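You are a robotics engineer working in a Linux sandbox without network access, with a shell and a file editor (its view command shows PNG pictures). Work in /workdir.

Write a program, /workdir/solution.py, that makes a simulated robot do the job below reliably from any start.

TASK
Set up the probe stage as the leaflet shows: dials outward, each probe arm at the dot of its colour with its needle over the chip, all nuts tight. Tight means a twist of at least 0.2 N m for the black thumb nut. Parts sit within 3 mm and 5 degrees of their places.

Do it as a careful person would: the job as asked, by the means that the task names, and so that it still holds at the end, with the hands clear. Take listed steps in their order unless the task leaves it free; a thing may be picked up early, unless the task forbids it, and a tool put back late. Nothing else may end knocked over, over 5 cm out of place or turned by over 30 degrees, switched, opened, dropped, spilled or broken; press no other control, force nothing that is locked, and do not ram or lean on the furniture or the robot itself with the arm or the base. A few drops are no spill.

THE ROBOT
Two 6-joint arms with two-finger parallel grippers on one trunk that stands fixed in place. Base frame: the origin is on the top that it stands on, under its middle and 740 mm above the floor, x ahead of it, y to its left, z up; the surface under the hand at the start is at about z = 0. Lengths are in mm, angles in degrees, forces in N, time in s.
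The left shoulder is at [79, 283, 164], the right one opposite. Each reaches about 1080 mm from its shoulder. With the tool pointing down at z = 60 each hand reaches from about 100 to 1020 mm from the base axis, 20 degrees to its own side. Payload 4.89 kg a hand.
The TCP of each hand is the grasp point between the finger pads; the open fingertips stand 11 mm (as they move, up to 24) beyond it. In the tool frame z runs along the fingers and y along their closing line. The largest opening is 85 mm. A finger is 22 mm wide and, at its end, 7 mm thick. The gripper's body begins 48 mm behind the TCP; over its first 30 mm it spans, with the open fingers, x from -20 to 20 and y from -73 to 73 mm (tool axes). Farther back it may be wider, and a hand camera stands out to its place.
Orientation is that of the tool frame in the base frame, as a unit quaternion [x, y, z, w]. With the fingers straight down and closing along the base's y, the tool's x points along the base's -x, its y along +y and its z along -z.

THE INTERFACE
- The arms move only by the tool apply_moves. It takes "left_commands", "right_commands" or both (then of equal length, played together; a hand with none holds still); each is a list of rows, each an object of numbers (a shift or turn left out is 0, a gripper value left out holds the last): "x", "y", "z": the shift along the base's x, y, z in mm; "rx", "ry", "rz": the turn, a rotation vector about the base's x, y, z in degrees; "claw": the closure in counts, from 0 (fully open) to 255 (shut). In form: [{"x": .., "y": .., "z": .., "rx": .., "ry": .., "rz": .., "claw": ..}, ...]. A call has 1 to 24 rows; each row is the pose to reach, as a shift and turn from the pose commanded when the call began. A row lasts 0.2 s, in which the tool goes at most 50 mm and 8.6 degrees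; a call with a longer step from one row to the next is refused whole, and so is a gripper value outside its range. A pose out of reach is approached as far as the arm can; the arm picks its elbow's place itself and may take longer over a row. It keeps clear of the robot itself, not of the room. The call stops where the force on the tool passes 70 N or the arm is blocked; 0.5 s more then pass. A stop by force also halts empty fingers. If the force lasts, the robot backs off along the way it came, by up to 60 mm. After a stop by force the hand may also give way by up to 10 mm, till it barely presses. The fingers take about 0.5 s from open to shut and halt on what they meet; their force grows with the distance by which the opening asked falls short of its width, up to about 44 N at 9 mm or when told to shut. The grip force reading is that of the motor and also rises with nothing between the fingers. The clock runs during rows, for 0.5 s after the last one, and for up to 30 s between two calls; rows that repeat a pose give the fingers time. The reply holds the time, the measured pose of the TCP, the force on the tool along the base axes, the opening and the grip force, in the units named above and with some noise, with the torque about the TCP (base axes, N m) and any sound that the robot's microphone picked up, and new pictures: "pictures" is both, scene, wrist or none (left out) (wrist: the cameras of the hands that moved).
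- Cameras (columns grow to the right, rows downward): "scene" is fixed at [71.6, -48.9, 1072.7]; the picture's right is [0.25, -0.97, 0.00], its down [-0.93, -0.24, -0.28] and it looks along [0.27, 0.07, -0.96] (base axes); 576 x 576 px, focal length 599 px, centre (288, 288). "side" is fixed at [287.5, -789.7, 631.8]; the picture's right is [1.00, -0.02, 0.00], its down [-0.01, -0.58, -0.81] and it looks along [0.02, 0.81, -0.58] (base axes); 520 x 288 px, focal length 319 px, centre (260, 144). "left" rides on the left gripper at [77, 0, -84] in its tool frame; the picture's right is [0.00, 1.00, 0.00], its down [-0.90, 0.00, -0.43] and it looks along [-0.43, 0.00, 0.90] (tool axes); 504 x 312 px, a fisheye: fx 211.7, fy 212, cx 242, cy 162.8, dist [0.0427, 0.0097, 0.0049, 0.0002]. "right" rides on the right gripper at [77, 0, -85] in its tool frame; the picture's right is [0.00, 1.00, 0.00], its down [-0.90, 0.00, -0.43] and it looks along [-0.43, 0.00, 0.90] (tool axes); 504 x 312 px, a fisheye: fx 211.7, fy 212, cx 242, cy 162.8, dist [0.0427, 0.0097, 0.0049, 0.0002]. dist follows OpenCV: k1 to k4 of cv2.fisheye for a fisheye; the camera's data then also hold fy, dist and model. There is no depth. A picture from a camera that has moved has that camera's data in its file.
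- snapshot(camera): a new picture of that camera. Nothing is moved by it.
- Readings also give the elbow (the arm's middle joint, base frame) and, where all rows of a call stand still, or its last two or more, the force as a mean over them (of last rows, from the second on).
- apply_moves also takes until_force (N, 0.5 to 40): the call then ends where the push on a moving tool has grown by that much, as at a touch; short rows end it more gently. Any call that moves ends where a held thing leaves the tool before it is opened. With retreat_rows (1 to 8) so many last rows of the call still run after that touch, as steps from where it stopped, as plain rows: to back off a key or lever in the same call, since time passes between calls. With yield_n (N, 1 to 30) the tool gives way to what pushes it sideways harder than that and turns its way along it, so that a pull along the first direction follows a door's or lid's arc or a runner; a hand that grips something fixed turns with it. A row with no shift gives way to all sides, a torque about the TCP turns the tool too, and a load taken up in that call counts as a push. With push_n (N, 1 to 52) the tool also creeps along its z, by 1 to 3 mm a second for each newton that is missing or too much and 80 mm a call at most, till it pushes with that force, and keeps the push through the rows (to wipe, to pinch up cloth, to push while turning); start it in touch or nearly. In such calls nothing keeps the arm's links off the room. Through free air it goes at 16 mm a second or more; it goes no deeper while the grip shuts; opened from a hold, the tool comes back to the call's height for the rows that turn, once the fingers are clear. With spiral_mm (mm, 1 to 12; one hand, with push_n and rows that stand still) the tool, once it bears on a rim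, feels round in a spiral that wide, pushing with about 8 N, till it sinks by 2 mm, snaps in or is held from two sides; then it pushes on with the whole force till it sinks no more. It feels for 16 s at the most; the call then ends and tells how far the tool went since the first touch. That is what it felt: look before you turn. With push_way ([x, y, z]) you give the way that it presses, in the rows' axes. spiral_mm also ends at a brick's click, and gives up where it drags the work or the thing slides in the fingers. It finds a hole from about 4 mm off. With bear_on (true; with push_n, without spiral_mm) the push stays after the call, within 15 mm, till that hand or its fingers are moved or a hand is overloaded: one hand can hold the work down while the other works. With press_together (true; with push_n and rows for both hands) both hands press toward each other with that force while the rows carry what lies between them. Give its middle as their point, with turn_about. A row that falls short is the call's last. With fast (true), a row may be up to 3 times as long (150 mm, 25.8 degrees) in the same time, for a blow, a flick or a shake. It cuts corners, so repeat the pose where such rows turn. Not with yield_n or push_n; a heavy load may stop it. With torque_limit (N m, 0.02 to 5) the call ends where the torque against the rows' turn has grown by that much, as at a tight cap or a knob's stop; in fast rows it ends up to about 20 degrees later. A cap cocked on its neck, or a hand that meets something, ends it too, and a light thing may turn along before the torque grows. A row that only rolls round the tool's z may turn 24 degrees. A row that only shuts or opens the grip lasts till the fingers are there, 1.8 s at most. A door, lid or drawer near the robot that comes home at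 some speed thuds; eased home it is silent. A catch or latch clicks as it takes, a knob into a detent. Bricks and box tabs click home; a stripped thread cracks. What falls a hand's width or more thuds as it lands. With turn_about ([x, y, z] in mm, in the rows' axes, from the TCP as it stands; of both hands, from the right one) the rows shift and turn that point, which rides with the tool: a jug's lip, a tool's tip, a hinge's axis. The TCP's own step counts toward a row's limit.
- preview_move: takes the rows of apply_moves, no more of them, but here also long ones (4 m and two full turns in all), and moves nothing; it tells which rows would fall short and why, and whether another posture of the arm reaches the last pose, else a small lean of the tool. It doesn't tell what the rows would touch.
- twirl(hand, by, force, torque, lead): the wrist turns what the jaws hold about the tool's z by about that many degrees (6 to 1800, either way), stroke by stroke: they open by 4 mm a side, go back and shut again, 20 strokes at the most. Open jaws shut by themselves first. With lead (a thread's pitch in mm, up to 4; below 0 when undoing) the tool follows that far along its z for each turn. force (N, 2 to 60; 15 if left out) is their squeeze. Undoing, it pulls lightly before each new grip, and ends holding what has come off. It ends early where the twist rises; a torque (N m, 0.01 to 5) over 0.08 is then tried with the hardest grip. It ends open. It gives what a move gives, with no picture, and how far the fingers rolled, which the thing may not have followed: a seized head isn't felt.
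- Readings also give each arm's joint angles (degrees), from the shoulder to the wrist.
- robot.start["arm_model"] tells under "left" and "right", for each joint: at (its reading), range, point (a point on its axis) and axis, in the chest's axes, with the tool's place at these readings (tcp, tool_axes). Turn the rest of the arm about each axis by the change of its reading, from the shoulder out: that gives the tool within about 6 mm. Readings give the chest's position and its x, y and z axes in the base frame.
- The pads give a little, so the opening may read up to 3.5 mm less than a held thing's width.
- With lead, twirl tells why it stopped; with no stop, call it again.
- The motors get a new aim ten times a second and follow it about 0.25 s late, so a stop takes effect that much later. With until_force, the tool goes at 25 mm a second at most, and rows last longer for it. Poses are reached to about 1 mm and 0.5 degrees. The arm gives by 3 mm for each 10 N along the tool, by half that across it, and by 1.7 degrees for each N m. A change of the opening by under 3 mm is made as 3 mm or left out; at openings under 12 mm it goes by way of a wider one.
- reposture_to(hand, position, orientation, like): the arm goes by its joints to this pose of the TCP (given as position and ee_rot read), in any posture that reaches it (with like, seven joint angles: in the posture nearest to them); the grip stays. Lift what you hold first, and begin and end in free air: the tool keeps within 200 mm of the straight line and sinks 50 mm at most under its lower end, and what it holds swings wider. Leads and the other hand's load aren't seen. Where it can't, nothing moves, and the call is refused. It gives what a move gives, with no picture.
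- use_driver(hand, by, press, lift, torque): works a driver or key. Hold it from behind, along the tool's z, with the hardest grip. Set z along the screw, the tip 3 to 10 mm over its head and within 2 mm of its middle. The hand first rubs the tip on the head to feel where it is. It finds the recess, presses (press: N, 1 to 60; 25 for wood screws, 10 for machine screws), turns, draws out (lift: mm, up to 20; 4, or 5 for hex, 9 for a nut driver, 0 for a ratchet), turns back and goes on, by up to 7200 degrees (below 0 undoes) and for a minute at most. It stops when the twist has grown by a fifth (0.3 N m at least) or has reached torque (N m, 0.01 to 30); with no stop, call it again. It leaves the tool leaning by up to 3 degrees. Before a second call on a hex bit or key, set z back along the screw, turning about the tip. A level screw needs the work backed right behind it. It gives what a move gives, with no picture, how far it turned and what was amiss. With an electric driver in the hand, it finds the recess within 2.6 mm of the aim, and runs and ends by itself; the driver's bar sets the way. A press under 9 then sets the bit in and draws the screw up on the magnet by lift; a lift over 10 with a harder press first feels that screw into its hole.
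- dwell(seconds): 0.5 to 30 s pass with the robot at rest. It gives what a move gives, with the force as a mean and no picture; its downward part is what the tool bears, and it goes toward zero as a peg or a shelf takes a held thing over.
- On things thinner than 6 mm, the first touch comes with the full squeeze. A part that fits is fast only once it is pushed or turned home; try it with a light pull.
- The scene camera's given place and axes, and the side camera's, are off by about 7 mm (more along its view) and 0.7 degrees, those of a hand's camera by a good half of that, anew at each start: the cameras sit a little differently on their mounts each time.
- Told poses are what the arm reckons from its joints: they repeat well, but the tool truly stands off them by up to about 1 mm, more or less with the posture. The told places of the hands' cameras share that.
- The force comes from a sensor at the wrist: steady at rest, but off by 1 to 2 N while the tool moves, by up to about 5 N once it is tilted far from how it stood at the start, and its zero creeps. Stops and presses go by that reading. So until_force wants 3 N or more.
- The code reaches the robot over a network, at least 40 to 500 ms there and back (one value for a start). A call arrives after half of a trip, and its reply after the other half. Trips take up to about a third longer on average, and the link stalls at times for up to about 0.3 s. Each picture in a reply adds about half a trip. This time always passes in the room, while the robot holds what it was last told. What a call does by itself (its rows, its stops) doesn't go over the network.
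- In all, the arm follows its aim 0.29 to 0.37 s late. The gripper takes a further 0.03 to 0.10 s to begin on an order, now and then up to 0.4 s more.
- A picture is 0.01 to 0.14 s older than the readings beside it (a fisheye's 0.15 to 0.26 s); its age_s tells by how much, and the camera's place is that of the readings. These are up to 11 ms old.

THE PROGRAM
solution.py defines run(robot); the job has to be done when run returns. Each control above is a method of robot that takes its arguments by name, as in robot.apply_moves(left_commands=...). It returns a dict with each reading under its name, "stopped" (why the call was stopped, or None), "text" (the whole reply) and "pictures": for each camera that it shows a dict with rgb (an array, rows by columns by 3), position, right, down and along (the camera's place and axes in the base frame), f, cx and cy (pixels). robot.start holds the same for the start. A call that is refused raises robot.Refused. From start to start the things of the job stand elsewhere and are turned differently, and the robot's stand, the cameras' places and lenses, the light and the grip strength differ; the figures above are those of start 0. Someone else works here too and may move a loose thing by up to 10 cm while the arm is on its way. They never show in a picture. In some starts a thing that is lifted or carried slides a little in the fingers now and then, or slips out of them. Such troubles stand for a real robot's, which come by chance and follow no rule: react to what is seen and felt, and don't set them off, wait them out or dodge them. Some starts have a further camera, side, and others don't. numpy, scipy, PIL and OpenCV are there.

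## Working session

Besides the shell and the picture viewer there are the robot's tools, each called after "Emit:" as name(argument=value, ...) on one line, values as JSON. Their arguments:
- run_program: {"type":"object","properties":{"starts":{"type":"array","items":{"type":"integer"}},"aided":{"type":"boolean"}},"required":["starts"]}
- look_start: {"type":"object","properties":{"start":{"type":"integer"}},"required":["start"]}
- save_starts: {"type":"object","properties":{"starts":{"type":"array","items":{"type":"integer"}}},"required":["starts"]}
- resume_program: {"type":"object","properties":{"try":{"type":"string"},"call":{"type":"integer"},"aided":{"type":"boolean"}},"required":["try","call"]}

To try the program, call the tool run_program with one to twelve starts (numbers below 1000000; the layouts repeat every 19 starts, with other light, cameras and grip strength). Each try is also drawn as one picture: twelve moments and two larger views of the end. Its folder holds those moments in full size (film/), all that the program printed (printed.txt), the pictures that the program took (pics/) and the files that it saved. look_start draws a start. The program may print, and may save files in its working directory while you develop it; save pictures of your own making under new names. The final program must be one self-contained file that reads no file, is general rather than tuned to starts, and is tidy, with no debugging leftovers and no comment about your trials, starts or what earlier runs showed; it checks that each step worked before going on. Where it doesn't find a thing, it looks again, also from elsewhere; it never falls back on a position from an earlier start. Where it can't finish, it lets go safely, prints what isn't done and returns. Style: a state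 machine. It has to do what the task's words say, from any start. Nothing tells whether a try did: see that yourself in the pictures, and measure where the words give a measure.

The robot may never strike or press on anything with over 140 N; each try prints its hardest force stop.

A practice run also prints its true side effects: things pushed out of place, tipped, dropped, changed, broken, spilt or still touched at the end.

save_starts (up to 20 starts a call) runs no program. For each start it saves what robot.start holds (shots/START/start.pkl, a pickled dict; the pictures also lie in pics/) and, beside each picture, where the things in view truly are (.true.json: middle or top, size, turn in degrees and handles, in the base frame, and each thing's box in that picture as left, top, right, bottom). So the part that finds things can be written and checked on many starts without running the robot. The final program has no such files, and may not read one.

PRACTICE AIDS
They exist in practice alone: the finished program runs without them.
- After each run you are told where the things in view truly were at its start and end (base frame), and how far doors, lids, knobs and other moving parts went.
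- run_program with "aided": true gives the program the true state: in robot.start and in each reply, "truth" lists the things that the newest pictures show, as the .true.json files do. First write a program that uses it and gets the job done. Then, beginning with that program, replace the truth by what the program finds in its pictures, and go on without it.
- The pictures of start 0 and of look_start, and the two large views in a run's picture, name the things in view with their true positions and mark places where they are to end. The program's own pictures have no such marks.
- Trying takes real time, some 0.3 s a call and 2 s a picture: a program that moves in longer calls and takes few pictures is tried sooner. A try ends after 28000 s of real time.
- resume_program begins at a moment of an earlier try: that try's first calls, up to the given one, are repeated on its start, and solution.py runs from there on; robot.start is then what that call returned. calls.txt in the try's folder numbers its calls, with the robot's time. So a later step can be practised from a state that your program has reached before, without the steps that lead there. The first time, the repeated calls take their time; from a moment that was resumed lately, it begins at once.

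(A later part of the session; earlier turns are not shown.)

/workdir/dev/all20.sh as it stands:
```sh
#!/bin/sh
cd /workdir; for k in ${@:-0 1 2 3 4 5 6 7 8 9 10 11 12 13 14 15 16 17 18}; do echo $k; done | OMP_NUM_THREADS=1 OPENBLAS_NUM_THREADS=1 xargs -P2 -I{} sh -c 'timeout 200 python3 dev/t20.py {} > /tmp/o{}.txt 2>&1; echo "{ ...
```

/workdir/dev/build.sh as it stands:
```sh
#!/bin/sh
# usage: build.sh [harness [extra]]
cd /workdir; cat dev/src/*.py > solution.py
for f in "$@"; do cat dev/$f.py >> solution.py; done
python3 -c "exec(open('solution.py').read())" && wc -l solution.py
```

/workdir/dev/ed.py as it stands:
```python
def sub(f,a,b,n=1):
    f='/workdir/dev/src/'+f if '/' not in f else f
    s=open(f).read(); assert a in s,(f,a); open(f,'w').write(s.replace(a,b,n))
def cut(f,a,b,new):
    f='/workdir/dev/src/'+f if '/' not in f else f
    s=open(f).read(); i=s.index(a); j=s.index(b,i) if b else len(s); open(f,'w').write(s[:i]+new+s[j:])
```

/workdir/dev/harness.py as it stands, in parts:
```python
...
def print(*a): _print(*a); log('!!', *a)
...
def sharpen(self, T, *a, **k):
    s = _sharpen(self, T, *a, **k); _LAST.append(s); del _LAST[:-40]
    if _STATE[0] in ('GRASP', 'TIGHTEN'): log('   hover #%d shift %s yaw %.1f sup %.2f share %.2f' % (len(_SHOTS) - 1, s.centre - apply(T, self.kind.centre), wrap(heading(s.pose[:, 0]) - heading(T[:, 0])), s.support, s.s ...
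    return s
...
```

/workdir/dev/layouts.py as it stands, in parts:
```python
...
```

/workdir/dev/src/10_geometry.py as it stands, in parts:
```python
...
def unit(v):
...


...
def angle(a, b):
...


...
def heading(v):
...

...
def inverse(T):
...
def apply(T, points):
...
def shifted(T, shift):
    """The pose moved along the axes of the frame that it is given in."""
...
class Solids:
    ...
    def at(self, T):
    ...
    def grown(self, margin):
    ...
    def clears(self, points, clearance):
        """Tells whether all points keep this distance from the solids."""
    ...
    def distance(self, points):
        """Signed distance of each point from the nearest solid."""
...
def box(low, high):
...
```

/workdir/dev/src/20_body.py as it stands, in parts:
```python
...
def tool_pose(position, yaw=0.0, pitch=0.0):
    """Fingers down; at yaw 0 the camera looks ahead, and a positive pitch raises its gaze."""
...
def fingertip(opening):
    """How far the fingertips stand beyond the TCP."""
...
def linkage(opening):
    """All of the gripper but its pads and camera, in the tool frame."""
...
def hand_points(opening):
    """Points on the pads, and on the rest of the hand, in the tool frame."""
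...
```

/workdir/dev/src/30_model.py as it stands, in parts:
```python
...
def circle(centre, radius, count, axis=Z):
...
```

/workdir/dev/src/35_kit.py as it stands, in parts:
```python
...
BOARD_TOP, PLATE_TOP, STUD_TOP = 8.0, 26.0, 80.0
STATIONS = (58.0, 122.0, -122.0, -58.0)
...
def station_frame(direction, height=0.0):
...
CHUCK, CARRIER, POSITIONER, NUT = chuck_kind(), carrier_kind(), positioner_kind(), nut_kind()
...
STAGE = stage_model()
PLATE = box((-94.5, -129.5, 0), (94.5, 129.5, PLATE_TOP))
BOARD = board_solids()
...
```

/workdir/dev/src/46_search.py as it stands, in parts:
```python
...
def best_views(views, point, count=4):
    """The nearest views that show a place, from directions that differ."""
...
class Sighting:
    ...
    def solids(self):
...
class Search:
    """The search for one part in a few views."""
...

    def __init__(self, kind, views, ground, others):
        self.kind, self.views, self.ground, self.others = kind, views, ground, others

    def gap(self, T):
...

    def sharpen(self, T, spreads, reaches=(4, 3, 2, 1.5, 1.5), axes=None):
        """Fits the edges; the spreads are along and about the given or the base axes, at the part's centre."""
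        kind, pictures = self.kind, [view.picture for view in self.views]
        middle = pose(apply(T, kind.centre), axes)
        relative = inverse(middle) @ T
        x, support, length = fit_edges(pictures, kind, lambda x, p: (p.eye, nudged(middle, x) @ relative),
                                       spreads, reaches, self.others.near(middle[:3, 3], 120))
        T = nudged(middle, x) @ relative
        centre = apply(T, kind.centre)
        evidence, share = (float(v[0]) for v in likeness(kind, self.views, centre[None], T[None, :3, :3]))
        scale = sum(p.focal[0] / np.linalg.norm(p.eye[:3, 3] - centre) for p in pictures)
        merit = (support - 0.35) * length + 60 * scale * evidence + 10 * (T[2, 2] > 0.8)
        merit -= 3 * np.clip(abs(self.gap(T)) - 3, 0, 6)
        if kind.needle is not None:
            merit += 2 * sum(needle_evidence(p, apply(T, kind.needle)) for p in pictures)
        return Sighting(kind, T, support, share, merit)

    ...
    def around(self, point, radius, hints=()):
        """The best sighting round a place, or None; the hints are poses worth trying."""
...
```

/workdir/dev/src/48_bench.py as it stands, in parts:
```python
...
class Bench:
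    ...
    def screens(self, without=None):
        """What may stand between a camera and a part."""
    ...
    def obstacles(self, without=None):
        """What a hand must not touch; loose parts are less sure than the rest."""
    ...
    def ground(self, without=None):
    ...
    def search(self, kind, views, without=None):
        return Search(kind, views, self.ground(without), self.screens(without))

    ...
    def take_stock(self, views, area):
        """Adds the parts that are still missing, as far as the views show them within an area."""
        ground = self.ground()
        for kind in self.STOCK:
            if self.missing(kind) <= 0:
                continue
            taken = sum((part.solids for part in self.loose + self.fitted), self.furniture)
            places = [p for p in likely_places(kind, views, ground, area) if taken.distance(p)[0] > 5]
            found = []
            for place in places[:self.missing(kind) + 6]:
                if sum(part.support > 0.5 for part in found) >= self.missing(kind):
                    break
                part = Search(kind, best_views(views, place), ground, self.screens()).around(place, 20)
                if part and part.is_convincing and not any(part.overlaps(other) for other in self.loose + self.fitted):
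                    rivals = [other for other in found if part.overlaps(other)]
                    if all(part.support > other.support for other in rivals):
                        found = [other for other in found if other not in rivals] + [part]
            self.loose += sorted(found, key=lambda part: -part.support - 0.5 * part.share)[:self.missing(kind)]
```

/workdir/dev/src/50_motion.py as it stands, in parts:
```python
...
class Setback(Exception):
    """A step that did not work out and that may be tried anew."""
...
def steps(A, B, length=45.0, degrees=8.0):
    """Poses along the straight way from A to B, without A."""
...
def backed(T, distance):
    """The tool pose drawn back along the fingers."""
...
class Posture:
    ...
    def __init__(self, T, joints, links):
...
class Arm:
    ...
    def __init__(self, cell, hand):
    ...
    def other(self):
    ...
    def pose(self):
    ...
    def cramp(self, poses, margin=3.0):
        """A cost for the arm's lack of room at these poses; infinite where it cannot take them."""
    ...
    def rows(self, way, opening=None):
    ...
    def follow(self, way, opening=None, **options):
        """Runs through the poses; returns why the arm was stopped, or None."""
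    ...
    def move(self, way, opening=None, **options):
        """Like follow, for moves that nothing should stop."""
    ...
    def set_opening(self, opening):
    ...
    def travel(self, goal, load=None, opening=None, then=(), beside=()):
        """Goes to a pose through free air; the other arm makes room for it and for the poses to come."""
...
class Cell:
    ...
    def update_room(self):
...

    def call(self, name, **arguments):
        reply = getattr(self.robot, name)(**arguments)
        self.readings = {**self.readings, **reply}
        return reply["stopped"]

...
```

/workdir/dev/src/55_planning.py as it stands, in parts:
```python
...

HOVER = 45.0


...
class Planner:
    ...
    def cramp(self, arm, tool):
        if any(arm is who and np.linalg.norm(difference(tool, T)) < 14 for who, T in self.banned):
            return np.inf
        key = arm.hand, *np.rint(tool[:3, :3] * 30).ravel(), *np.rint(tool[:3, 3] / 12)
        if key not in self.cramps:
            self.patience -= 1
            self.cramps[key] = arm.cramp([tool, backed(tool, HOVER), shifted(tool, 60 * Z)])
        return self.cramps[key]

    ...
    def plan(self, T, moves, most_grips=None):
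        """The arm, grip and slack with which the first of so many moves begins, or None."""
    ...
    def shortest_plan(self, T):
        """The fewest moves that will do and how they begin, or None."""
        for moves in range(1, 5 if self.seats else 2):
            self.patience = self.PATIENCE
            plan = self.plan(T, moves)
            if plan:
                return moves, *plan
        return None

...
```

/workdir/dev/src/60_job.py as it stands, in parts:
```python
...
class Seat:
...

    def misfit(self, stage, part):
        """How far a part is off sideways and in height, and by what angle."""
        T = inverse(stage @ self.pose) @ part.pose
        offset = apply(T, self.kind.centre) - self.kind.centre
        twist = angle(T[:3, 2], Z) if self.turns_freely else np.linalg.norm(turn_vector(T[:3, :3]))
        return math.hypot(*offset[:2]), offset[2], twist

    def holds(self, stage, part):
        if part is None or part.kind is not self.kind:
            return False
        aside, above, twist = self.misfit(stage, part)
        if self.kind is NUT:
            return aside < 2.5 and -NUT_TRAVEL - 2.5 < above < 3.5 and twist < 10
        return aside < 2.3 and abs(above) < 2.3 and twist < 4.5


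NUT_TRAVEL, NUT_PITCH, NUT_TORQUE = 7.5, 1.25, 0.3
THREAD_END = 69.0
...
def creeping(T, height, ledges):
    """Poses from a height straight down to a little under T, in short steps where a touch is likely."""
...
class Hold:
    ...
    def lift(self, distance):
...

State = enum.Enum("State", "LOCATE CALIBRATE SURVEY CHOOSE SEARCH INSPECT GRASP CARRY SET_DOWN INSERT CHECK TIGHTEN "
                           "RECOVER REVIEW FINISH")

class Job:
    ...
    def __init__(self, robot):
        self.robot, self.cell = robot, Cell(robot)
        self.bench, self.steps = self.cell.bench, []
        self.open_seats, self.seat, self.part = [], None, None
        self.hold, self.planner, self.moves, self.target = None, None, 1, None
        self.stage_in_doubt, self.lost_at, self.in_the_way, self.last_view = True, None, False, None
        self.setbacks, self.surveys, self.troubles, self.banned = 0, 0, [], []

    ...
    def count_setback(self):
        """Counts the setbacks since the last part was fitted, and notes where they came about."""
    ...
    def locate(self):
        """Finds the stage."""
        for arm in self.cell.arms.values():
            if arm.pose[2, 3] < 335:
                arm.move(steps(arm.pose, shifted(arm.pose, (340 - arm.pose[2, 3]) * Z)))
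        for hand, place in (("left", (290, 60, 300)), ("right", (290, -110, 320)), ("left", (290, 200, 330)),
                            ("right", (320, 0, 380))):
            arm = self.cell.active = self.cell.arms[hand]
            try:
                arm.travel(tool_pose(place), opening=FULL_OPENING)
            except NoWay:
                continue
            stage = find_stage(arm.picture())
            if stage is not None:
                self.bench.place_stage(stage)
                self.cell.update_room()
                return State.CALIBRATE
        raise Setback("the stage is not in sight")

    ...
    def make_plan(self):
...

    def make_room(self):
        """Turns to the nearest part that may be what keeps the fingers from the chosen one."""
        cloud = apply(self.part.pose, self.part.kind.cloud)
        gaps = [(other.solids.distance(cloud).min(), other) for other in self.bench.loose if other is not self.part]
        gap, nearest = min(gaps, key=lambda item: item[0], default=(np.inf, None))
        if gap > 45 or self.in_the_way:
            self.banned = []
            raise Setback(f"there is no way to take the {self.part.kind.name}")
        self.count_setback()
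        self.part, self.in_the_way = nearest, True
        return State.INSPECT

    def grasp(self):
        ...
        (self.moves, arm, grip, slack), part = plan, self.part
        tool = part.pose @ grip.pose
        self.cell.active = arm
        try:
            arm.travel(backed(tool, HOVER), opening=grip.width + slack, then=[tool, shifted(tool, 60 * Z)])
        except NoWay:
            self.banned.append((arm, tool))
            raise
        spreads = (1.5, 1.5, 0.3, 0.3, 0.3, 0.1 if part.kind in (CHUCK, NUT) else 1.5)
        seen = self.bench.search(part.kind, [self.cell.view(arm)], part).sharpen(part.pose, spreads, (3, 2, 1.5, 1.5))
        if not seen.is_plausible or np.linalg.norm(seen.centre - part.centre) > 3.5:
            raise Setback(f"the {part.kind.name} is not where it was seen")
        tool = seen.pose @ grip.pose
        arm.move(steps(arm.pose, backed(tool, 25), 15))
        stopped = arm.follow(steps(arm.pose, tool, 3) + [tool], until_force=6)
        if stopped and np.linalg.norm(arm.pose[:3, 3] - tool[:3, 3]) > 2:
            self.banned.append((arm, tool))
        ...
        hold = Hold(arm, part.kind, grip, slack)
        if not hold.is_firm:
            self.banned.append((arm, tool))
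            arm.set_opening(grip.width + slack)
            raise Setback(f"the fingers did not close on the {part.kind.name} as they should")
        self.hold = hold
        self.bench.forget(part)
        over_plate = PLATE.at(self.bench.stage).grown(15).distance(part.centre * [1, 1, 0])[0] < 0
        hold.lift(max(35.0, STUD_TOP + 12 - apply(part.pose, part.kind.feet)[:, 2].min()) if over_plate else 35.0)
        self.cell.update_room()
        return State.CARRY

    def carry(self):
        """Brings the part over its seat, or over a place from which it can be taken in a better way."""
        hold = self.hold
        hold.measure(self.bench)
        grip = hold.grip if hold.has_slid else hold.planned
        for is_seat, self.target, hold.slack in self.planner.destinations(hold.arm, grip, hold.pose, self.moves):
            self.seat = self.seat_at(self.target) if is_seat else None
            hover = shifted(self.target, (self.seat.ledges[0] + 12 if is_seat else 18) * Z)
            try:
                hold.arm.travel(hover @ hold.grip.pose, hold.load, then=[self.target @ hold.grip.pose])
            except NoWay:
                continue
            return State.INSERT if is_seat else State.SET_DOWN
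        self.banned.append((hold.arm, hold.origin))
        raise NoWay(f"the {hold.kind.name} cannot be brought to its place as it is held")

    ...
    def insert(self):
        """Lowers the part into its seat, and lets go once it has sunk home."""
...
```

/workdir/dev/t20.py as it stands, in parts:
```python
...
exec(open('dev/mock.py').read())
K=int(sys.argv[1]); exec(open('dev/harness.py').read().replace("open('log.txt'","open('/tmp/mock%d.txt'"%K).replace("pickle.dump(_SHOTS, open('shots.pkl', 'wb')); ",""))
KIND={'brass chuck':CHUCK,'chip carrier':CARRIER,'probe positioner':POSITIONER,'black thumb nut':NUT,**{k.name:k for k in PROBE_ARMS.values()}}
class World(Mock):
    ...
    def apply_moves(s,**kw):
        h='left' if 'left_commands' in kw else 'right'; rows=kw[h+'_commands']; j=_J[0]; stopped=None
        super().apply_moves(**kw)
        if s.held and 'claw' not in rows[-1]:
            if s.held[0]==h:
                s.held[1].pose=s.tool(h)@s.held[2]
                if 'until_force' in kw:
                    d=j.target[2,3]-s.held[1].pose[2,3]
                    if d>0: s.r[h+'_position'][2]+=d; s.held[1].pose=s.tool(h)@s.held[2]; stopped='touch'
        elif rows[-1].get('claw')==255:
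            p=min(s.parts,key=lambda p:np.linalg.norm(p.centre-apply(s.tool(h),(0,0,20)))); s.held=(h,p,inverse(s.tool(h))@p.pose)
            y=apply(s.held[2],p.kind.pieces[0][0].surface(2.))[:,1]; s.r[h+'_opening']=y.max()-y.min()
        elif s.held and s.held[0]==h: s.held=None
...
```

```bash
cd /workdir; timeout 100 python3 dev/layouts.py | cut -c1-420; for k in 6 7 15 16; do timeout 100 python3 dev/t20.py $k "exec(open('dev/hard.py').read())"; done
```

```text
0 16 L [526. 351. 323.] R [ 537. -158.  334.] B(325,-10,8,y-90) CA(462,-235,16,y3) CH(409,230,16,y-142) LF(603,-9,133,y-88) N(89,-244,7,y-162) N(288,291,15,y13) N(226,-328,15,y93) N(64,287,7,y88) P(190,347,25,y-89) P(340,-362,25,y34) P(335,358,25,y89) P(104,-144,17,y-121) r(250,-223,21,y-90) b(94,165,6,y64) y(172,-238,14,y76,t90) g(225,221,14,y-93)
1 16 L [659. 356. 314.] R [ 544. -136.  262.] B(325,-10,8,y-90) CA(454,-260,16,y-2) CH(355,360,16,y74) LF(609,89,133,y-89) N(167,-331,15,y5) N(244,288,15,y-139) N(322,-358,15,y98) N(130,153,7,y-68) P(306,187,25,y90) P(266,-411,21,y-108,t13) P(306,277,25,y90) P(23,-111,17,y49) r(250,-223,21,y-90) b(197,203,21,y90) y(154,-240,11,y-121,t138) g(250,203,21,y90)
2 16 L [572. 314. 289.] R [ 590. -184.  286.] B(325,-10,8,y-90) CA(380,-313,16,y82) CH(467,253,16,y-93) LF(590,-10,133,y-90) N(199,-288,15,y-118) N(251,305,15,y-90) N(288,-285,15,y-66) N(71,176,7,y41) P(29,96,17,y-23) P(296,-396,24,y113,t14) P(316,178,25,y-120) P(4,-121,17,y-136) r(310,-202,14,y76) b(197,203,21,y90) y(206,-207,15,y67) g(231,190,14,y109,t90)
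3 15 L [578. 329. 281.] R [ 653. -282.  281.] CA(441,-303,16,y-118) CH(426,285,16,y-165) LF(603,-17,133,y-92) N(193,-361,15,y-73) N(239,283,15,y90) N(251,-325,15,y-90) N(28,213,7,y-79) P(270,389,21,y-11,t18) P(144,-314,17,y73) P(336,312,25,y-146) P(319,-383,25,y-105) r(231,-203,18,y-147,t7) b(143,247,10,y157,t6) y(92,-176,6,y-37) g(250,203,21,y90)
4 16 L [529. 362. 332.] R [ 546. -132.  328.] B(325,-10,8,y-90) CA(349,-278,16,y-42) CH(439,228,16,y-46) LF(604,0,133,y-89) N(194,-325,15,y-90) N(199,320,15,y-88) N(284,-366,15,y147) N(109,255,7,y-37) P(177,182,25,y57) P(103,-139,17,y-72) P(254,367,25,y16) P(343,-368,25,y-57) r(236,-205,14,y-10) b(87,177,6,y-44) y(113,-300,6,y47) g(230,223,14,y97)
5 16 L [664. 295. 274.] R [ 532. -178.  337.] B(325,-10,8,y-90) CA(424,-332,16,y-168) CH(344,220,16,y25) LF(612,-45,133,y-90) N(79,-305,7,y41) N(332,368,15,y-120) N(264,-356,15,y-6) N(194,305,15,y-90) P(74,-58,17,y9) P(83,-142,17,y69) P(23,274,17,y145) P(315,-192,25,y149) r(250,-223,21,y-90) b(130,252,10,y-10,t4) y(174,-221,21,y-18) g(250,203,21,y90)
6 16 L [322. 729. 317.] R [558. -66. 261.] B(325,90,8,y-90) CA(401,-248,16,y81) CH(420,312,16,y102) LF(592,93,133,y-90) N(72,-238,7,y97) N(322,466,15,y145) N(245,-244,15,y75) N(184,460,15,y-165) P(79,96,17,y-143) P(314,-124,25,y87) P(145,301,21,y118,t13) P(306,-197,25,y-90) r(250,-123,21,y-90) b(170,360,15,y179,t90) y(197,-123,21,y-90) g(287,330,14,y-1)
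7 16 L [474. -14. 265.] R [ 198. -770.  257.] B(325,-110,8,y-90) CA(355,-431,16,y-167) CH(436,161,16,y98) LF(590,-110,133,y-90) N(157,-471,10,y-71,t38) N(256,244,15,y-173) N(257,-384,15,y-173) N(173,256,15,y-148) P(74,-124,17,y151) P(227,-474,25,y-11) P(99,-47,17,y37) P(306,-396,25,y-90) r(302,-310,14,y-48) b(92,143,6,y32) y(201,-275,14,y-166) g(250,103,21,y90)
8 15 L [490. 356. 334.] R [ 660. -215.  274.] CA(378,-346,16,y119) CH(405,321,16,y-175) LF(599,71,133,y-88) N(198,-346,15,y-160) N(250,344,15,y55) N(294,-379,15,y-159) N(158,327,12,y160,t53) P(26,236,17,y72) P(198,-415,14,y1,t90) P(316,359,25,y-170) P(333,-229,25,y101) r(260,-242,25,y99,t15) b(127,199,6,y110,t90) y(160,-288,10,y173,t6) g(255,228,21,y-87)
9 16 L [661. 453. 301.] R [ 544. -132.  334.] B(325,-10,8,y-90) CA(398,-283,16,y123) CH(429,313,16,y-114) LF(610,-15,133,y-91) N(166,-374,15,y101) N(284,264,15,y80) N(333,-373,15,y-16) N(158,331,11,y64,t44) P(327,346,25,y134) P(107,16,17,y-124) P(235,361,25,y-27) P(282,-326,25,y97) r(269,-216,14,y-90) b(128,199,6,y-115) y(176,-253,14,y103,t6) g(250,203,21,y90)
10 16 L [560. 386. 303.] R [ 532. -175.  306.] B(325,-10,8,y-90) CA(420,-323,16,y126) CH(372,308,16,y1) LF(600,8,133,y-89) N(210,-354,15,y8) N(180,376,12,y139,t48) N(251,-325,15,y-90) N(69,173,7,y144) P(73,92,17,y-78) P(86,-85,17,y180) P(285,316,25,y45) P(311,-350,25,y21) r(265,-281,14,y179,t90) b(150,192,10,y56,t8) y(130,-207,6,y-122) g(250,222,25,y-94,t15)
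11 16 L [347. 717. 306.] R [474. -33. 300.] B(325,90,8,y-90) CA(392,-201,16,y-93) CH(445,330,16,y154) LF(597,108,133,y-91) N(183,-208,15,y114) N(251,405,15,y-90) N(239,-280,15,y62) N(120,324,7,y-5) P(317,472,25,y-118,t16) P(103,-20,17,y-104) P(27,195,17,y103) P(181,-290,25,y-102) r(250,-123,21,y-90) b(197,303,21,y90) y(123,-135,6,y48,t90) g(229,313,14,y-89)
12 16 L [518. 216. 342.] R [ 620. -236.  249.] B(325,-10,8,y-90) CA(389,-336,16,y1) CH(452,258,16,y-122) LF(625,47,133,y-89) N(168,-362,15,y-179) N(213,354,15,y152) N(252,-399,9,y94,t15) N(155,341,9,y4,t14) P(109,-66,17,y-5) P(107,-184,17,y-173) P(328,344,25,y-78) P(19,-158,17,y-163) r(249,-269,17,y-90,t6) b(158,198,8,y103,t90) y(197,-223,21,y-90) g(300,204,14,y-37)
13 16 L [584. 318. 340.] R [ 547. -126.  293.] B(325,-10,8,y-90) CA(392,-323,16,y31) CH(451,292,16,y-79) LF(607,-5,133,y-89) N(50,-160,7,y-165) N(308,344,15,y23) N(219,-346,15,y168) N(68,237,7,y150) P(312,168,25,y96) P(302,-273,25,y149) P(246,317,25,y60) P(280,-378,25,y-144) r(250,-223,21,y-90) b(138,270,6,y-88) y(197,-223,21,y-90) g(250,203,21,y90)
14 16 L [520. 369. 300.] R [ 536. -162.  345.] B(325,-10,8,y-90) CA(423,-306,16,y154) CH(464,259,16,y-29) LF(613,-22,133,y-90) N(119,-236,7,y-84) N(302,289,15,y-147) N(310,-305,15,y-136) N(228,316,15,y-34) P(306,187,25,y90) P(38,-163,17,y134) P(221,384,22,y151,t16) P(269,-387,25,y-160) r(250,-223,21,y-90) b(146,184,10,y139,t6) y(197,-223,21,y-90) g(253,209,22,y-119,t11)
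15 16 L [551. 103. 256.] R [ 229. -751.  338.] B(325,-110,8,y-90) CA(459,-366,16,y-123) CH(385,225,16,y16) LF(605,-32,133,y-91) N(167,-479,15,y137) N(228,187,15,y-124) N(281,-475,15,y-164) N(89,221,7,y-177) P(24,-108,17,y-141) P(317,-352,25,y-89) P(148,200,17,y-95) P(230,-454,25,y-75) r(236,-317,14,y-124) b(138,104,6,y-104) y(104,-313,6,y-32) g(302,84,14,y87)
16 16 L [527. 192. 280.] R [ 608. -254.  356.] B(325,-10,8,y-90) CA(452,-287,16,y-173) CH(373,262,16,y22) LF(590,19,133,y-90) N(178,-373,15,y-143) N(289,293,15,y-20) N(299,-328,15,y-155) N(190,282,15,y-87) P(84,77,17,y92) P(82,-52,17,y-81) P(43,155,17,y-102) P(9,-132,17,y-157) r(250,-223,21,y-90) b(197,203,21,y90) y(118,-300,6,y-165) g(250,203,21,y90)
17 16 L [635. 394. 348.] R [553. -97. 326.] B(325,-10,8,y-90) CA(454,-264,16,y-164) CH(375,316,16,y-33) LF(608,30,133,y-88) N(179,-380,15,y-21) N(231,289,15,y-127) N(294,-377,15,y36) N(59,214,7,y175) P(328,179,25,y-39) P(290,-280,25,y108) P(278,350,25,y-16) P(103,21,17,y170) r(231,-234,14,y88) b(145,144,6,y-77) y(155,-246,10,y-112,t6) g(250,203,21,y90)
18 15 L [590. 294. 289.] R [ 615. -286.  273.] CA(408,-324,16,y31) CH(377,230,16,y-90) LF(599,-29,133,y-90) N(155,-271,9,y20,t14) N(257,333,15,y-136) N(244,-399,9,y156,t16) N(104,320,7,y85) P(104,30,17,y-178) P(110,-64,17,y48) P(209,335,25,y91) P(324,-340,25,y-121) r(250,-223,21,y-90) b(80,222,6,y2) y(197,-223,21,y-90) g(266,203,14,y-88)
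6 blue probe [145. 362.  15.] d 103 tilt 90 | own gap 4 lean 45 | far gap 4 lean 45 rich 4 (165, 560) lean 45
6 positioner [148. 295.  22.] d 153 tilt 13 | own gap 68 lean 40 | far gap 68 lean 40 rich 68 (165, 560) lean 40
6 thumb nut [184. 460.  16.] d 130 tilt 0 | own gap 27 lean 30 | far gap 22 lean 15 rich 22 (15, 370) lean 15
7 thumb nut [ 156. -471.   14.] d 109 tilt 38 | - | far gap -12 lean 22 rich -12 (30, 370) lean 22
15 yellow pro [ 125. -326.    7.] d 114 tilt 1 | - | far gap -27 lean 31 rich -27 (165, 560) lean 31
15 thumb nut [ 167. -479.   16.] d 122 tilt 0 | own gap 14 lean 30 | far gap 2 lean 15 rich 2 (30, 370) lean 15
16 yellow pro [  94. -306.    7.] d 118 tilt 1 | own gap 4 lean 59 | far gap 4 lean 44 rich 4 (165, 560) lean 44
16 thumb nut [ 178. -373.   16.] d 127 tilt 0 | own gap 24 lean 45 | far gap 26 lean 15 rich 26 (165, 560) lean 15
```

```bash
cd /workdir; python3 - <<'E'
import cv2,numpy as np
ims=[cv2.imread(f'shots/{k}/pics/000_scene.png') for k in (6,7,15,16)]
cv2.imwrite('/tmp/v.png',np.vstack([np.hstack(ims[:2]),np.hstack(ims[2:])]))
E
ls shots/7/pics; cat shots/7/pics/000_scene.true.json | head -c 1500
```

```text
000_left.json
000_left.png
000_left.true.json
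000_right.json
000_right.png
000_right.true.json
000_scene.json
000_scene.png
000_scene.true.json
000_side.json
000_side.png
000_side.true.json
{"time_s": 0.0, "things": [{"name": "brass chuck", "centre": [436.0, 161.0, 16.0], "size": [54.0, 54.0, 16.0], "yaw": 98.0, "tilt": 0, "foot_top_z": [8.0, 24.0], "box": [450, 273, 479, 300]}, {"name": "chip carrier", "centre": [355.0, -431.0, 16.0], "size": [36.0, 36.0, 15.0], "yaw": -167.0, "tilt": 0, "foot_top_z": [8.0, 23.0], "box": [204, 457, 226, 480]}, {"name": "probe positioner", "centre": [74.0, -124.0, 17.0], "size": [57.0, 28.0, 34.0], "yaw": 151.0, "tilt": 0, "foot_top_z": [0.0, 34.0], "box": [221, 257, 242, 288]}, {"name": "red probe arm", "centre": [302.0, -310.0, 14.0], "size": [98.0, 12.0, 15.0], "yaw": -48.0, "tilt": 1, "foot_top_z": [5.0, 22.0], "box": [239, 382, 248, 429]}, {"name": "probe positioner", "centre": [227.0, -474.0, 25.0], "size": [57.0, 28.0, 34.0], "yaw": -11.0, "tilt": 0, "foot_top_z": [8.0, 42.0], "box": [128, 414, 158, 450]}, {"name": "blue probe arm", "centre": [92.0, 143.0, 6.0], "size": [98.0, 12.0, 15.0], "yaw": 32.0, "tilt": 1, "foot_top_z": [-3.0, 14.0], "box": [306, 202, 350, 213]}, {"name": "probe positioner", "centre": [99.0, -47.0, 17.0], "size": [57.0, 28.0, 34.0], "yaw": 37.0, "tilt": 0, "foot_top_z": [0.0, 34.0], "box": [251, 243, 281, 266]}, {"name": "yellow probe arm", "centre": [201.0, -275.0, 14.0], "size": [98.0, 12.0, 15.0], "yaw": -166.0, "tilt": 2, "foot_top_z": [5.0, 22.0], "box": [195, 342, 242, 369]}, {"name": "probe positioner", "centre": [306.0, -396.0, 25.0], "size": [57.0, 28.0, 34.0], "yaw": -90.0, "tilt": 0, "fo
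```

View /tmp/v.png

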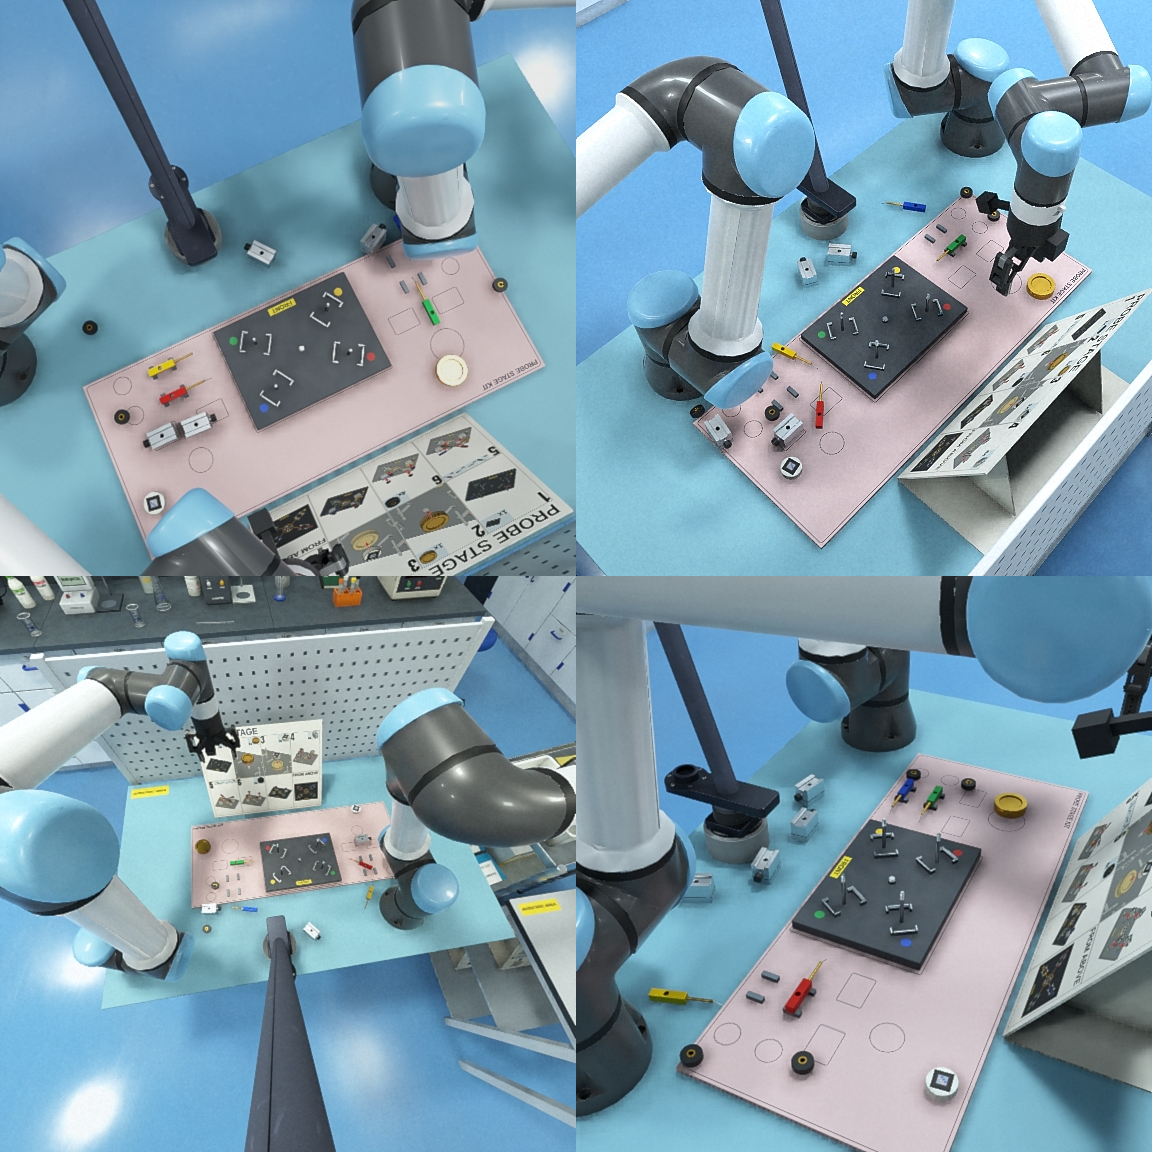

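```bash
cd /workdir; cp -r dev/src dev/src_bak1; cat > /tmp/e.py <<'E'
import sys; sys.path.insert(0,'/workdir/dev')
from ed import *
# studs make some readings impossible
sub('35_kit.py','''PLATE = box(''','''STUD_AXES = np.array([station_frame(way, z)[:3, 3] for way in STATIONS for z in np.arange(PLATE_TOP, STUD_TOP, 1.0)])
PLATE = box(''')
sub('46_search.py','''    def __init__(self, kind, views, ground, others):
        self.kind, self.views, self.ground, self.others = kind, views, ground, others
''','''    def __init__(self, kind, views, bench, without=None):
        self.kind, self.views = kind, views
        self.ground, self.others = bench.ground(without), bench.screens(without)
        self.studs = apply(bench.stage, STUD_AXES)
''')
sub('46_search.py','''    def sharpen(self, T, spreads,''','''    def is_pierced(self, T):
        """Tells whether a stud would run through the part where it has no bore."""
        studs = apply(inverse(T), self.studs)
        return bool(np.any((self.kind.solids.distance(studs) < -0.5) & (np.hypot(*studs[:, :2].T) > 3.5)))

    def sharpen(self, T, spreads,''')
sub('46_search.py','''merit -= 3 * np.clip(abs(self.gap(T)) - 3, 0, 6)''','''merit -= 3 * np.clip(abs(self.gap(T)) - 3, 0, 6) + 150 * self.is_pierced(T)''')
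sub('48_bench.py','''        return Search(kind, views, self.ground(without), self.screens(without))''','''        return Search(kind, views, self, without)''')
sub('48_bench.py','''Search(kind, best_views(views, place), ground, self.screens()).around(place, 20)''','''self.search(kind, best_views(views, place)).around(place, 20)''')
cut('60_job.py','''    def misfit(self''','''NUT_TRAVEL, NUT_PITCH''','''    def misfit(self, stage, part):
        """How far a part is off sideways and in height, and by what angles it is tilted and turned."""
        T = inverse(stage @ self.pose) @ part.pose
        offset = apply(T, self.kind.centre) - self.kind.centre
        return math.hypot(*offset[:2]), offset[2], angle(T[:3, 2], Z), 0.0 if self.turns_freely else heading(T[:, 0])

    def holds(self, stage, part):
        if part is None or part.kind is not self.kind:
            return False
        aside, above, tilt, twist = self.misfit(stage, part)
        lowest, highest = (-NUT_TRAVEL - 2.5, 3.5) if self.kind is NUT else (-2.5, 2.3)
        return aside < 2.4 and lowest < above < highest and tilt < (10 if self.kind.is_round else 6) and abs(twist) < 4.5


''')
# approach as a state of its own
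sub('60_job.py','''State = enum.Enum("State", "LOCATE CALIBRATE SURVEY CHOOSE SEARCH INSPECT GRASP CARRY SET_DOWN INSERT CHECK TIGHTEN "
                           "RECOVER REVIEW FINISH")''','''State = enum.Enum("State", "LOCATE CALIBRATE SURVEY CHOOSE SEARCH INSPECT APPROACH MAKE_ROOM GRASP CARRY SET_DOWN "
                           "INSERT CHECK TIGHTEN RECOVER REVIEW FINISH")''')
sub('60_job.py','''        self.cell.update_room()
        return State.GRASP
''','''        self.cell.update_room()
        return State.APPROACH
''')
cut('60_job.py','''    def make_room(self):''','''        spreads = (1.5, 1.5, 0.3, 0.3, 0.3, 0.1 if''','''    def approach(self):
        """Brings the fingers before the part, by the best plan that the robot has room for."""
        for _ in range(6):
            self.plan = self.make_plan()
            if self.plan is None:
                break
            arm, grip = self.plan.arm, self.plan.grip
            tool, self.cell.active = self.part.pose @ grip.pose, arm
            arm.set_opening(grip.width + self.plan.slack)
            try:
                arm.travel(backed(tool, HOVER), then=[tool, shifted(tool, LIFT * Z)])
                return State.GRASP
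            except NoWay:
                self.banned.append((arm, tool))
        return State.MAKE_ROOM

    def make_room(self):
        """Turns to a neighbour that may keep the fingers from the part, or else draws the part into the open."""
        self.count_setback()
        cloud = apply(self.part.pose, self.part.kind.cloud)
        gaps = [(other.solids.distance(cloud).min(), other) for other in self.bench.loose if other is not self.part]
        gap, nearest = min(gaps, key=lambda item: item[0], default=(np.inf, None))
        is_hemmed_in = self.cell.elbow_room(self.part.centre) < 70
        if is_hemmed_in and self.drag():
            return State.INSPECT
        if gap < 45 and not self.in_the_way:
            self.part, self.in_the_way = nearest, True
            return State.INSPECT
        if not is_hemmed_in and self.drag():
            return State.INSPECT
        self.banned = []
        raise Setback(f"there is no way to take the {self.part.kind.name}")

    def drag(self):
        """Lays the shut fingertips lightly on the part and slides it; tells whether there was a way to do so."""
        for arm, tool, shift in itertools.islice(self.planner.drags(self.part.pose), 10):
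            self.cell.active, end = arm, shifted(tool, shift)
            arm.set_opening(0)
            try:
                arm.travel(backed(shifted(tool, 12 * Z), 30), then=[shifted(tool, 12 * Z), tool, end])
            except NoWay:
                continue
            arm.move(steps(arm.pose, shifted(tool, 12 * Z), 10))
            arm.follow(creeping(shifted(tool, -3 * Z), 15, [3]), until_force=3)
            start = arm.pose
            self.cell.call("apply_moves", **arm.rows(steps(start, shifted(start, shift), 4)), push_n=3, push_way=[0, 0, -1])
            self.part.pose = shifted(self.part.pose, (arm.pose - start)[:3, 3] * [1, 1, 0])
            arm.move(steps(arm.pose, shifted(arm.pose, HOVER * Z), 10))
            return True
        return False

    def grasp(self):
        """Takes the part and lifts it."""
        (_, arm, grip, slack), part = self.plan, self.part
''')
sub('60_job.py','''self.hold, self.planner, self.moves, self.target = None, None, 1, None''','''self.hold, self.planner, self.plan, self.target = None, None, None, None''')
sub('60_job.py','''hold.pose, self.moves):''','''hold.pose, self.plan.moves):''')
sub('60_job.py','''hold.lift(max(35.0, STUD_TOP + 12 - apply(part.pose, part.kind.feet)[:, 2].min()) if over_plate else 35.0)''',
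 '''hold.lift(max(LIFT, STUD_TOP + 12 - apply(part.pose, part.kind.feet)[:, 2].min()) if over_plate else LIFT)''')
sub('55_planning.py','''HOVER = 45.0
''','''HOVER, LIFT = 45.0, 48.0
Plan = collections.namedtuple("Plan", "moves arm grip slack")
''')
sub('55_planning.py','''shifted(tool, 60 * Z)])''','''shifted(tool, LIFT * Z)])''')
sub('55_planning.py','''return moves, *plan''','''return Plan(moves, *plan)''')
s=open('/workdir/dev/src/55_planning.py').read().rstrip('\n')+'''

    def slides(self, T):
        """The shifts by which the part can slide without meeting anything, those into the open first."""
        centre, cloud = apply(T, self.kind.centre), apply(T, self.kind.cloud)
        free = [shift for shift in circle(np.zeros(3), 60, 24)
                if all(self.obstacles.clears(cloud + share * shift + 4 * Z, 1) for share in np.linspace(0.2, 1.1, 7))
                and self.cell.elbow_room(centre + shift) > min(self.cell.elbow_room(centre) + 15, 90)]
        return sorted(free, key=lambda shift: -self.cell.elbow_room(centre + shift))

    def top_spots(self, T):
        """Places on the part's top where a fingertip can rest."""
        body, centre = self.kind.pieces[0][0].at(T), apply(T, self.kind.centre)
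        eye = centre + 1e4 * Z
        rays = unit(centre + np.vstack([np.zeros(3), circle(np.zeros(3), 7, 8), circle(np.zeros(3), 15, 16)]) - eye)
        depths, is_inside = body.depths(eye, rays), np.isfinite(body.grown(-3).depths(eye, rays))
        return eye + rays[is_inside] * depths[is_inside, None]

    def drags(self, T):
        """The arms, tool poses with the shut fingertips on the part, and shifts that slide it; the best first."""
        shifts, options = self.slides(T), []
        points = np.vstack(hand_points(0.0))
        for spot, yaw, pitch in itertools.product(self.top_spots(T), range(0, 360, 30), (-50, -30, -12, 12, 30, 50)):
            tool = tool_pose(spot, yaw, pitch) @ pose((11 * np.sign(pitch), 0, -fingertip(0)))
            cost = 0.8 * np.linalg.norm((spot - apply(T, self.kind.centre))[:2]) + 0.1 * abs(pitch)
            options += [(cost + arm.cramp([tool]), arm, tool) for arm in self.cell.arms.values()]
        for cost, arm, tool in sorted(options, key=lambda option: option[0])[:200]:
            for shift in shifts if cost < np.inf else ():
                way = [backed(shifted(tool, 12 * Z), 30), tool, shifted(tool, shift / 2), shifted(tool, shift)]
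                if (all(self.obstacles.clears(apply(at, points), 2) for at in way)
                        and arm.cramp(way + [shifted(way[-1], HOVER * Z)]) < arm.cramp([tool]) + 6):
                    yield arm, tool, shift
                    break


'''
open('/workdir/dev/src/55_planning.py','w').write(s)
sub('50_motion.py','''    def call(self, name, **arguments):''','''    def elbow_room(self, point):
        """How far a place on the table is from the feet of the arms and of the mast."""
        return min(math.hypot(*point[:2]) - 50, *(np.linalg.norm((point - arm.linkage.base)[:2]) - 75 for arm in self.arms.values()))

    def call(self, name, **arguments):''')
sub('dev/harness.py','''_STATE[0] in ('GRASP', 'TIGHTEN')''','''_STATE[0] in ('GRASP', 'TIGHTEN')''')
E
python3 /tmp/e.py; head -3 dev/src/60_job.py; dev/x.sh <<'E'
for p in (-30,30):
    T=tool_pose((0,0,0),0,p)@pose((11*np.sign(p),0,-fingertip(0))); print(p,apply(T,hand_points(0.)[0])[:,2].min(), T[:3,2])
E
```

```text
# --------------------------------------------------------------------------------------
# The job
-30 -10.999999999990022 [-0.5   0.   -0.87]
30 -10.999999999990022 [ 0.5   0.   -0.87]
```

```bash
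cd /workdir; cat > /tmp/e.py <<'E'
import sys; sys.path.insert(0,'/workdir/dev')
from ed import *
sub('55_planning.py','pose((11 * np.sign(pitch), 0','pose((-11 * np.sign(pitch), 0')
sub('dev/t20.py','''        super().apply_moves(**kw)
''','''        before=s.tool(h); super().apply_moves(**kw)
        if 'push_n' in kw and not s.held:
            p=min(s.parts,key=lambda p:np.linalg.norm(p.centre-apply(before,(0,0,24)))); p.pose=shifted(p.pose,(s.tool(h)-before)[:3,3])
''')
sub('dev/t20.py','''elif rows[-1].get('claw')==255:''','''elif rows[-1].get('claw')==255 and _STATE[0]=='GRASP':''')
E
python3 /tmp/e.py; time dev/all20.sh
```

```text
1:  1 sim 874 s, real 16 s, 153 pictures; previews refused 2
0:  1 sim 887 s, real 18 s, 153 pictures; previews refused 2
3:  1 sim 788 s, real 14 s, 143 pictures; previews refused 2
2:  1 sim 868 s, real 17 s, 158 pictures; previews refused 3
5:  1 sim 767 s, real 15 s, 148 pictures; previews refused 2
4:  1 sim 816 s, real 16 s, 143 pictures; previews refused 2
6:  1 sim 864 s, real 17 s, 154 pictures; previews refused 0
7:  1 sim 891 s, real 17 s, 164 pictures; previews refused 0
9:  1 sim 809 s, real 15 s, 148 pictures; previews refused 2
8:  1 sim 932 s, real 16 s, 168 pictures; previews refused 2
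10:  1 sim 933 s, real 17 s, 163 pictures; previews refused 2
11:  1 sim 872 s, real 16 s, 159 pictures; previews refused 0
13:  1 sim 802 s, real 14 s, 143 pictures; previews refused 2
12:  1 sim 901 s, real 17 s, 158 pictures; previews refused 6
14:  1 sim 830 s, real 16 s, 143 pictures; previews refused 14
15:  1 sim 875 s, real 18 s, 151 pictures; previews refused 11
16:  1 sim 858 s, real 18 s, 148 pictures; previews refused 18
17:  1 sim 771 s, real 15 s, 143 pictures; previews refused 2
18:  1 sim 862 s, real 22 s, 148 pictures; previews refused 21
real	2m51.158s
user	5m16.241s
sys	0m2.837s
```

```bash
cd /workdir; grep -c MAKE_ROOM /tmp/mock*.txt | grep -v ":0"; grep -h refused /tmp/mock1.txt /tmp/mock14.txt /tmp/mock18.txt | cut -c1-170 | head -24; grep -A8 MAKE_ROOM /tmp/mock15.txt | cut -c1-170 | head -30; dev/build.sh harness stop_early
```

```text
/tmp/mock15.txt:1
/tmp/mock7.txt:1
  71.6    preview refused left [430.  286.2 370. ] [ 25.1 812.2 370. ] other [ 52.8 102.2 212.4] would fall short: row 5 of 22 gap 9
  71.6    preview refused left [430.  286.2 370. ] [ 25.1 812.2 370. ] other [ 52.8 102.2 212.4] would fall short: row 5 of 22 gap 9
  70.0    preview refused left [430.  285.9 370. ] [ 25.1 811.9 370. ] other [ 52.8 102.2 212.4] would fall short: row 5 of 22 gap 9
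  70.0    preview refused left [430.  285.9 370. ] [ 25.1 811.9 370. ] other [ 52.8 102.2 212.4] would fall short: row 5 of 22 gap 9
 368.8    preview refused right [ 452. -455.  370.] [  25.1 -812.1  370. ] other [ 251.1 -247.4  100.1] would fall short: row 3 of 14 gap 10
 368.8    preview refused right [ 452. -455.  370.] [  25.1 -812.1  370. ] other [ 251.1 -247.4  100.1] would fall short: row 3 of 14 gap 10
 368.8    preview refused right [ 452. -455.  370.] [  25.1 -812.1  370. ] other [ 251.1 -247.4  100.1] would fall short: row 5 of 18 gap 10
 368.8    preview refused right [ 452. -455.  370.] [-137.3 -760.6  370. ] other [ 251.1 -247.4  100.1] would fall short: row 4 of 22 gap 8
 368.8    preview refused right [ 452. -455.  370.] [-137.3 -760.6  370. ] other [ 251.1 -247.4  100.1] would fall short: row 4 of 22 gap 8
 368.8    preview refused right [ 452. -455.  370.] [-137.3 -760.6  370. ] other [ 251.1 -247.4  100.1] would fall short: row 6 of 24 gap 8
 368.8    preview refused right [ 452. -455.  370.] [-262.7 -645.3  370. ] other [ 251.1 -247.4  100.1] would fall short: row 4 of 24 gap 8
 368.8    preview refused right [ 452. -455.  370.] [-262.7 -645.3  370. ] other [ 251.1 -247.4  100.1] would fall short: row 4 of 24 gap 8
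 368.8    preview refused right [ 452. -455.  370.] [-262.7 -645.3  370. ] other [ 251.1 -247.4  100.1] would fall short: row 5 of 24 gap 8
 368.8    preview refused right [ 452. -455.  370.] [ 225.7 -777.   370. ] other [ 251.1 -247.4  100.1] would fall short: row 3 of 10 gap 10
 368.8    preview refused right [ 452. -455.  370.] [ 225.7 -777.   370. ] other [ 251.1 -247.4  100.1] would fall short: row 3 of 10 gap 10
 368.8    preview refused right [ 452. -455.  370.] [ 225.7 -777.   370. ] other [ 251.1 -247.4  100.1] would fall short: row 5 of 14 gap 10
  71.4    preview refused left [430.1 285.9 370. ] [ 25.2 811.9 370. ] other [ 52.8 102.2 212.4] would fall short: row 5 of 22 gap 9
  71.4    preview refused left [430.1 285.9 370. ] [ 25.2 811.9 370. ] other [ 52.8 102.2 212.4] would fall short: row 5 of 22 gap 9
 731.4    preview refused right [ 83.3 284.1 143.4] [106.2 315.2  76.4] other [ 25.2 811.9 370. ] would fall short: row 12 of 13 gap 3
 731.4    preview refused right [ 83.3 284.1 143.4] [106.2 315.2  76.4] other [ 25.2 811.9 370. ] would fall short: row 15 of 16 gap 3
 731.4    preview refused right [ 83.3 284.1 143.4] [106.2 315.2  76.4] other [ 25.2 811.9 370. ] would fall short: row 12 of 13 gap 3
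 731.4    preview refused right [ 83.3 284.1 143.4] [106.2 315.2  76.4] other [ 25.2 811.9 370. ] would fall short: row 15 of 16 gap 3
 739.2    preview refused right [ 430.1 -286.1  370. ] [106.2 315.2  76.4] other [ 25.2 811.9 370. ] would fall short: row 23 of 24 gap 3
 739.2    preview refused right [ 430.1 -286.1  370. ] [106.2 315.2  76.4] other [ 25.2 811.9 370. ] would fall short: row 22 of 23 gap 3
 514.6 MAKE_ROOM yellow probe arm #89
 515.6      apply l 1 {} [ 166.6 -326.3  142. ] F [0. 0. 0.] o 0.0  
 524.0      apply l 12 {'until_force': 3} [ 121.5 -319.2   31.9] F [0. 0. 0.] o 0.0  
 527.8      apply l 15 {'push_n': 3, 'push_way': [0, 0, -1]} [ 106.  -261.2   31.9] F [0. 0. 0.] o 0.0  
 529.6 INSPECT yellow probe arm #89
 533.8    seen in [89, 90] [ 111.3 -269.3    1. ] yaw -32.0 tilt 1.0 sup 0.70 share 1.00 lead inf 
 533.8 APPROACH yellow probe arm #91
 533.8    plan 1 left lean 1/0 yaw 148 tip [-2.   0.   5.5] cost 4 slack 14
 534.8      apply l 1 {} [ 122.4 -260.9   83.2] F [0. 0. 0.] o 26.061176470588236  
2518 solution.py
```

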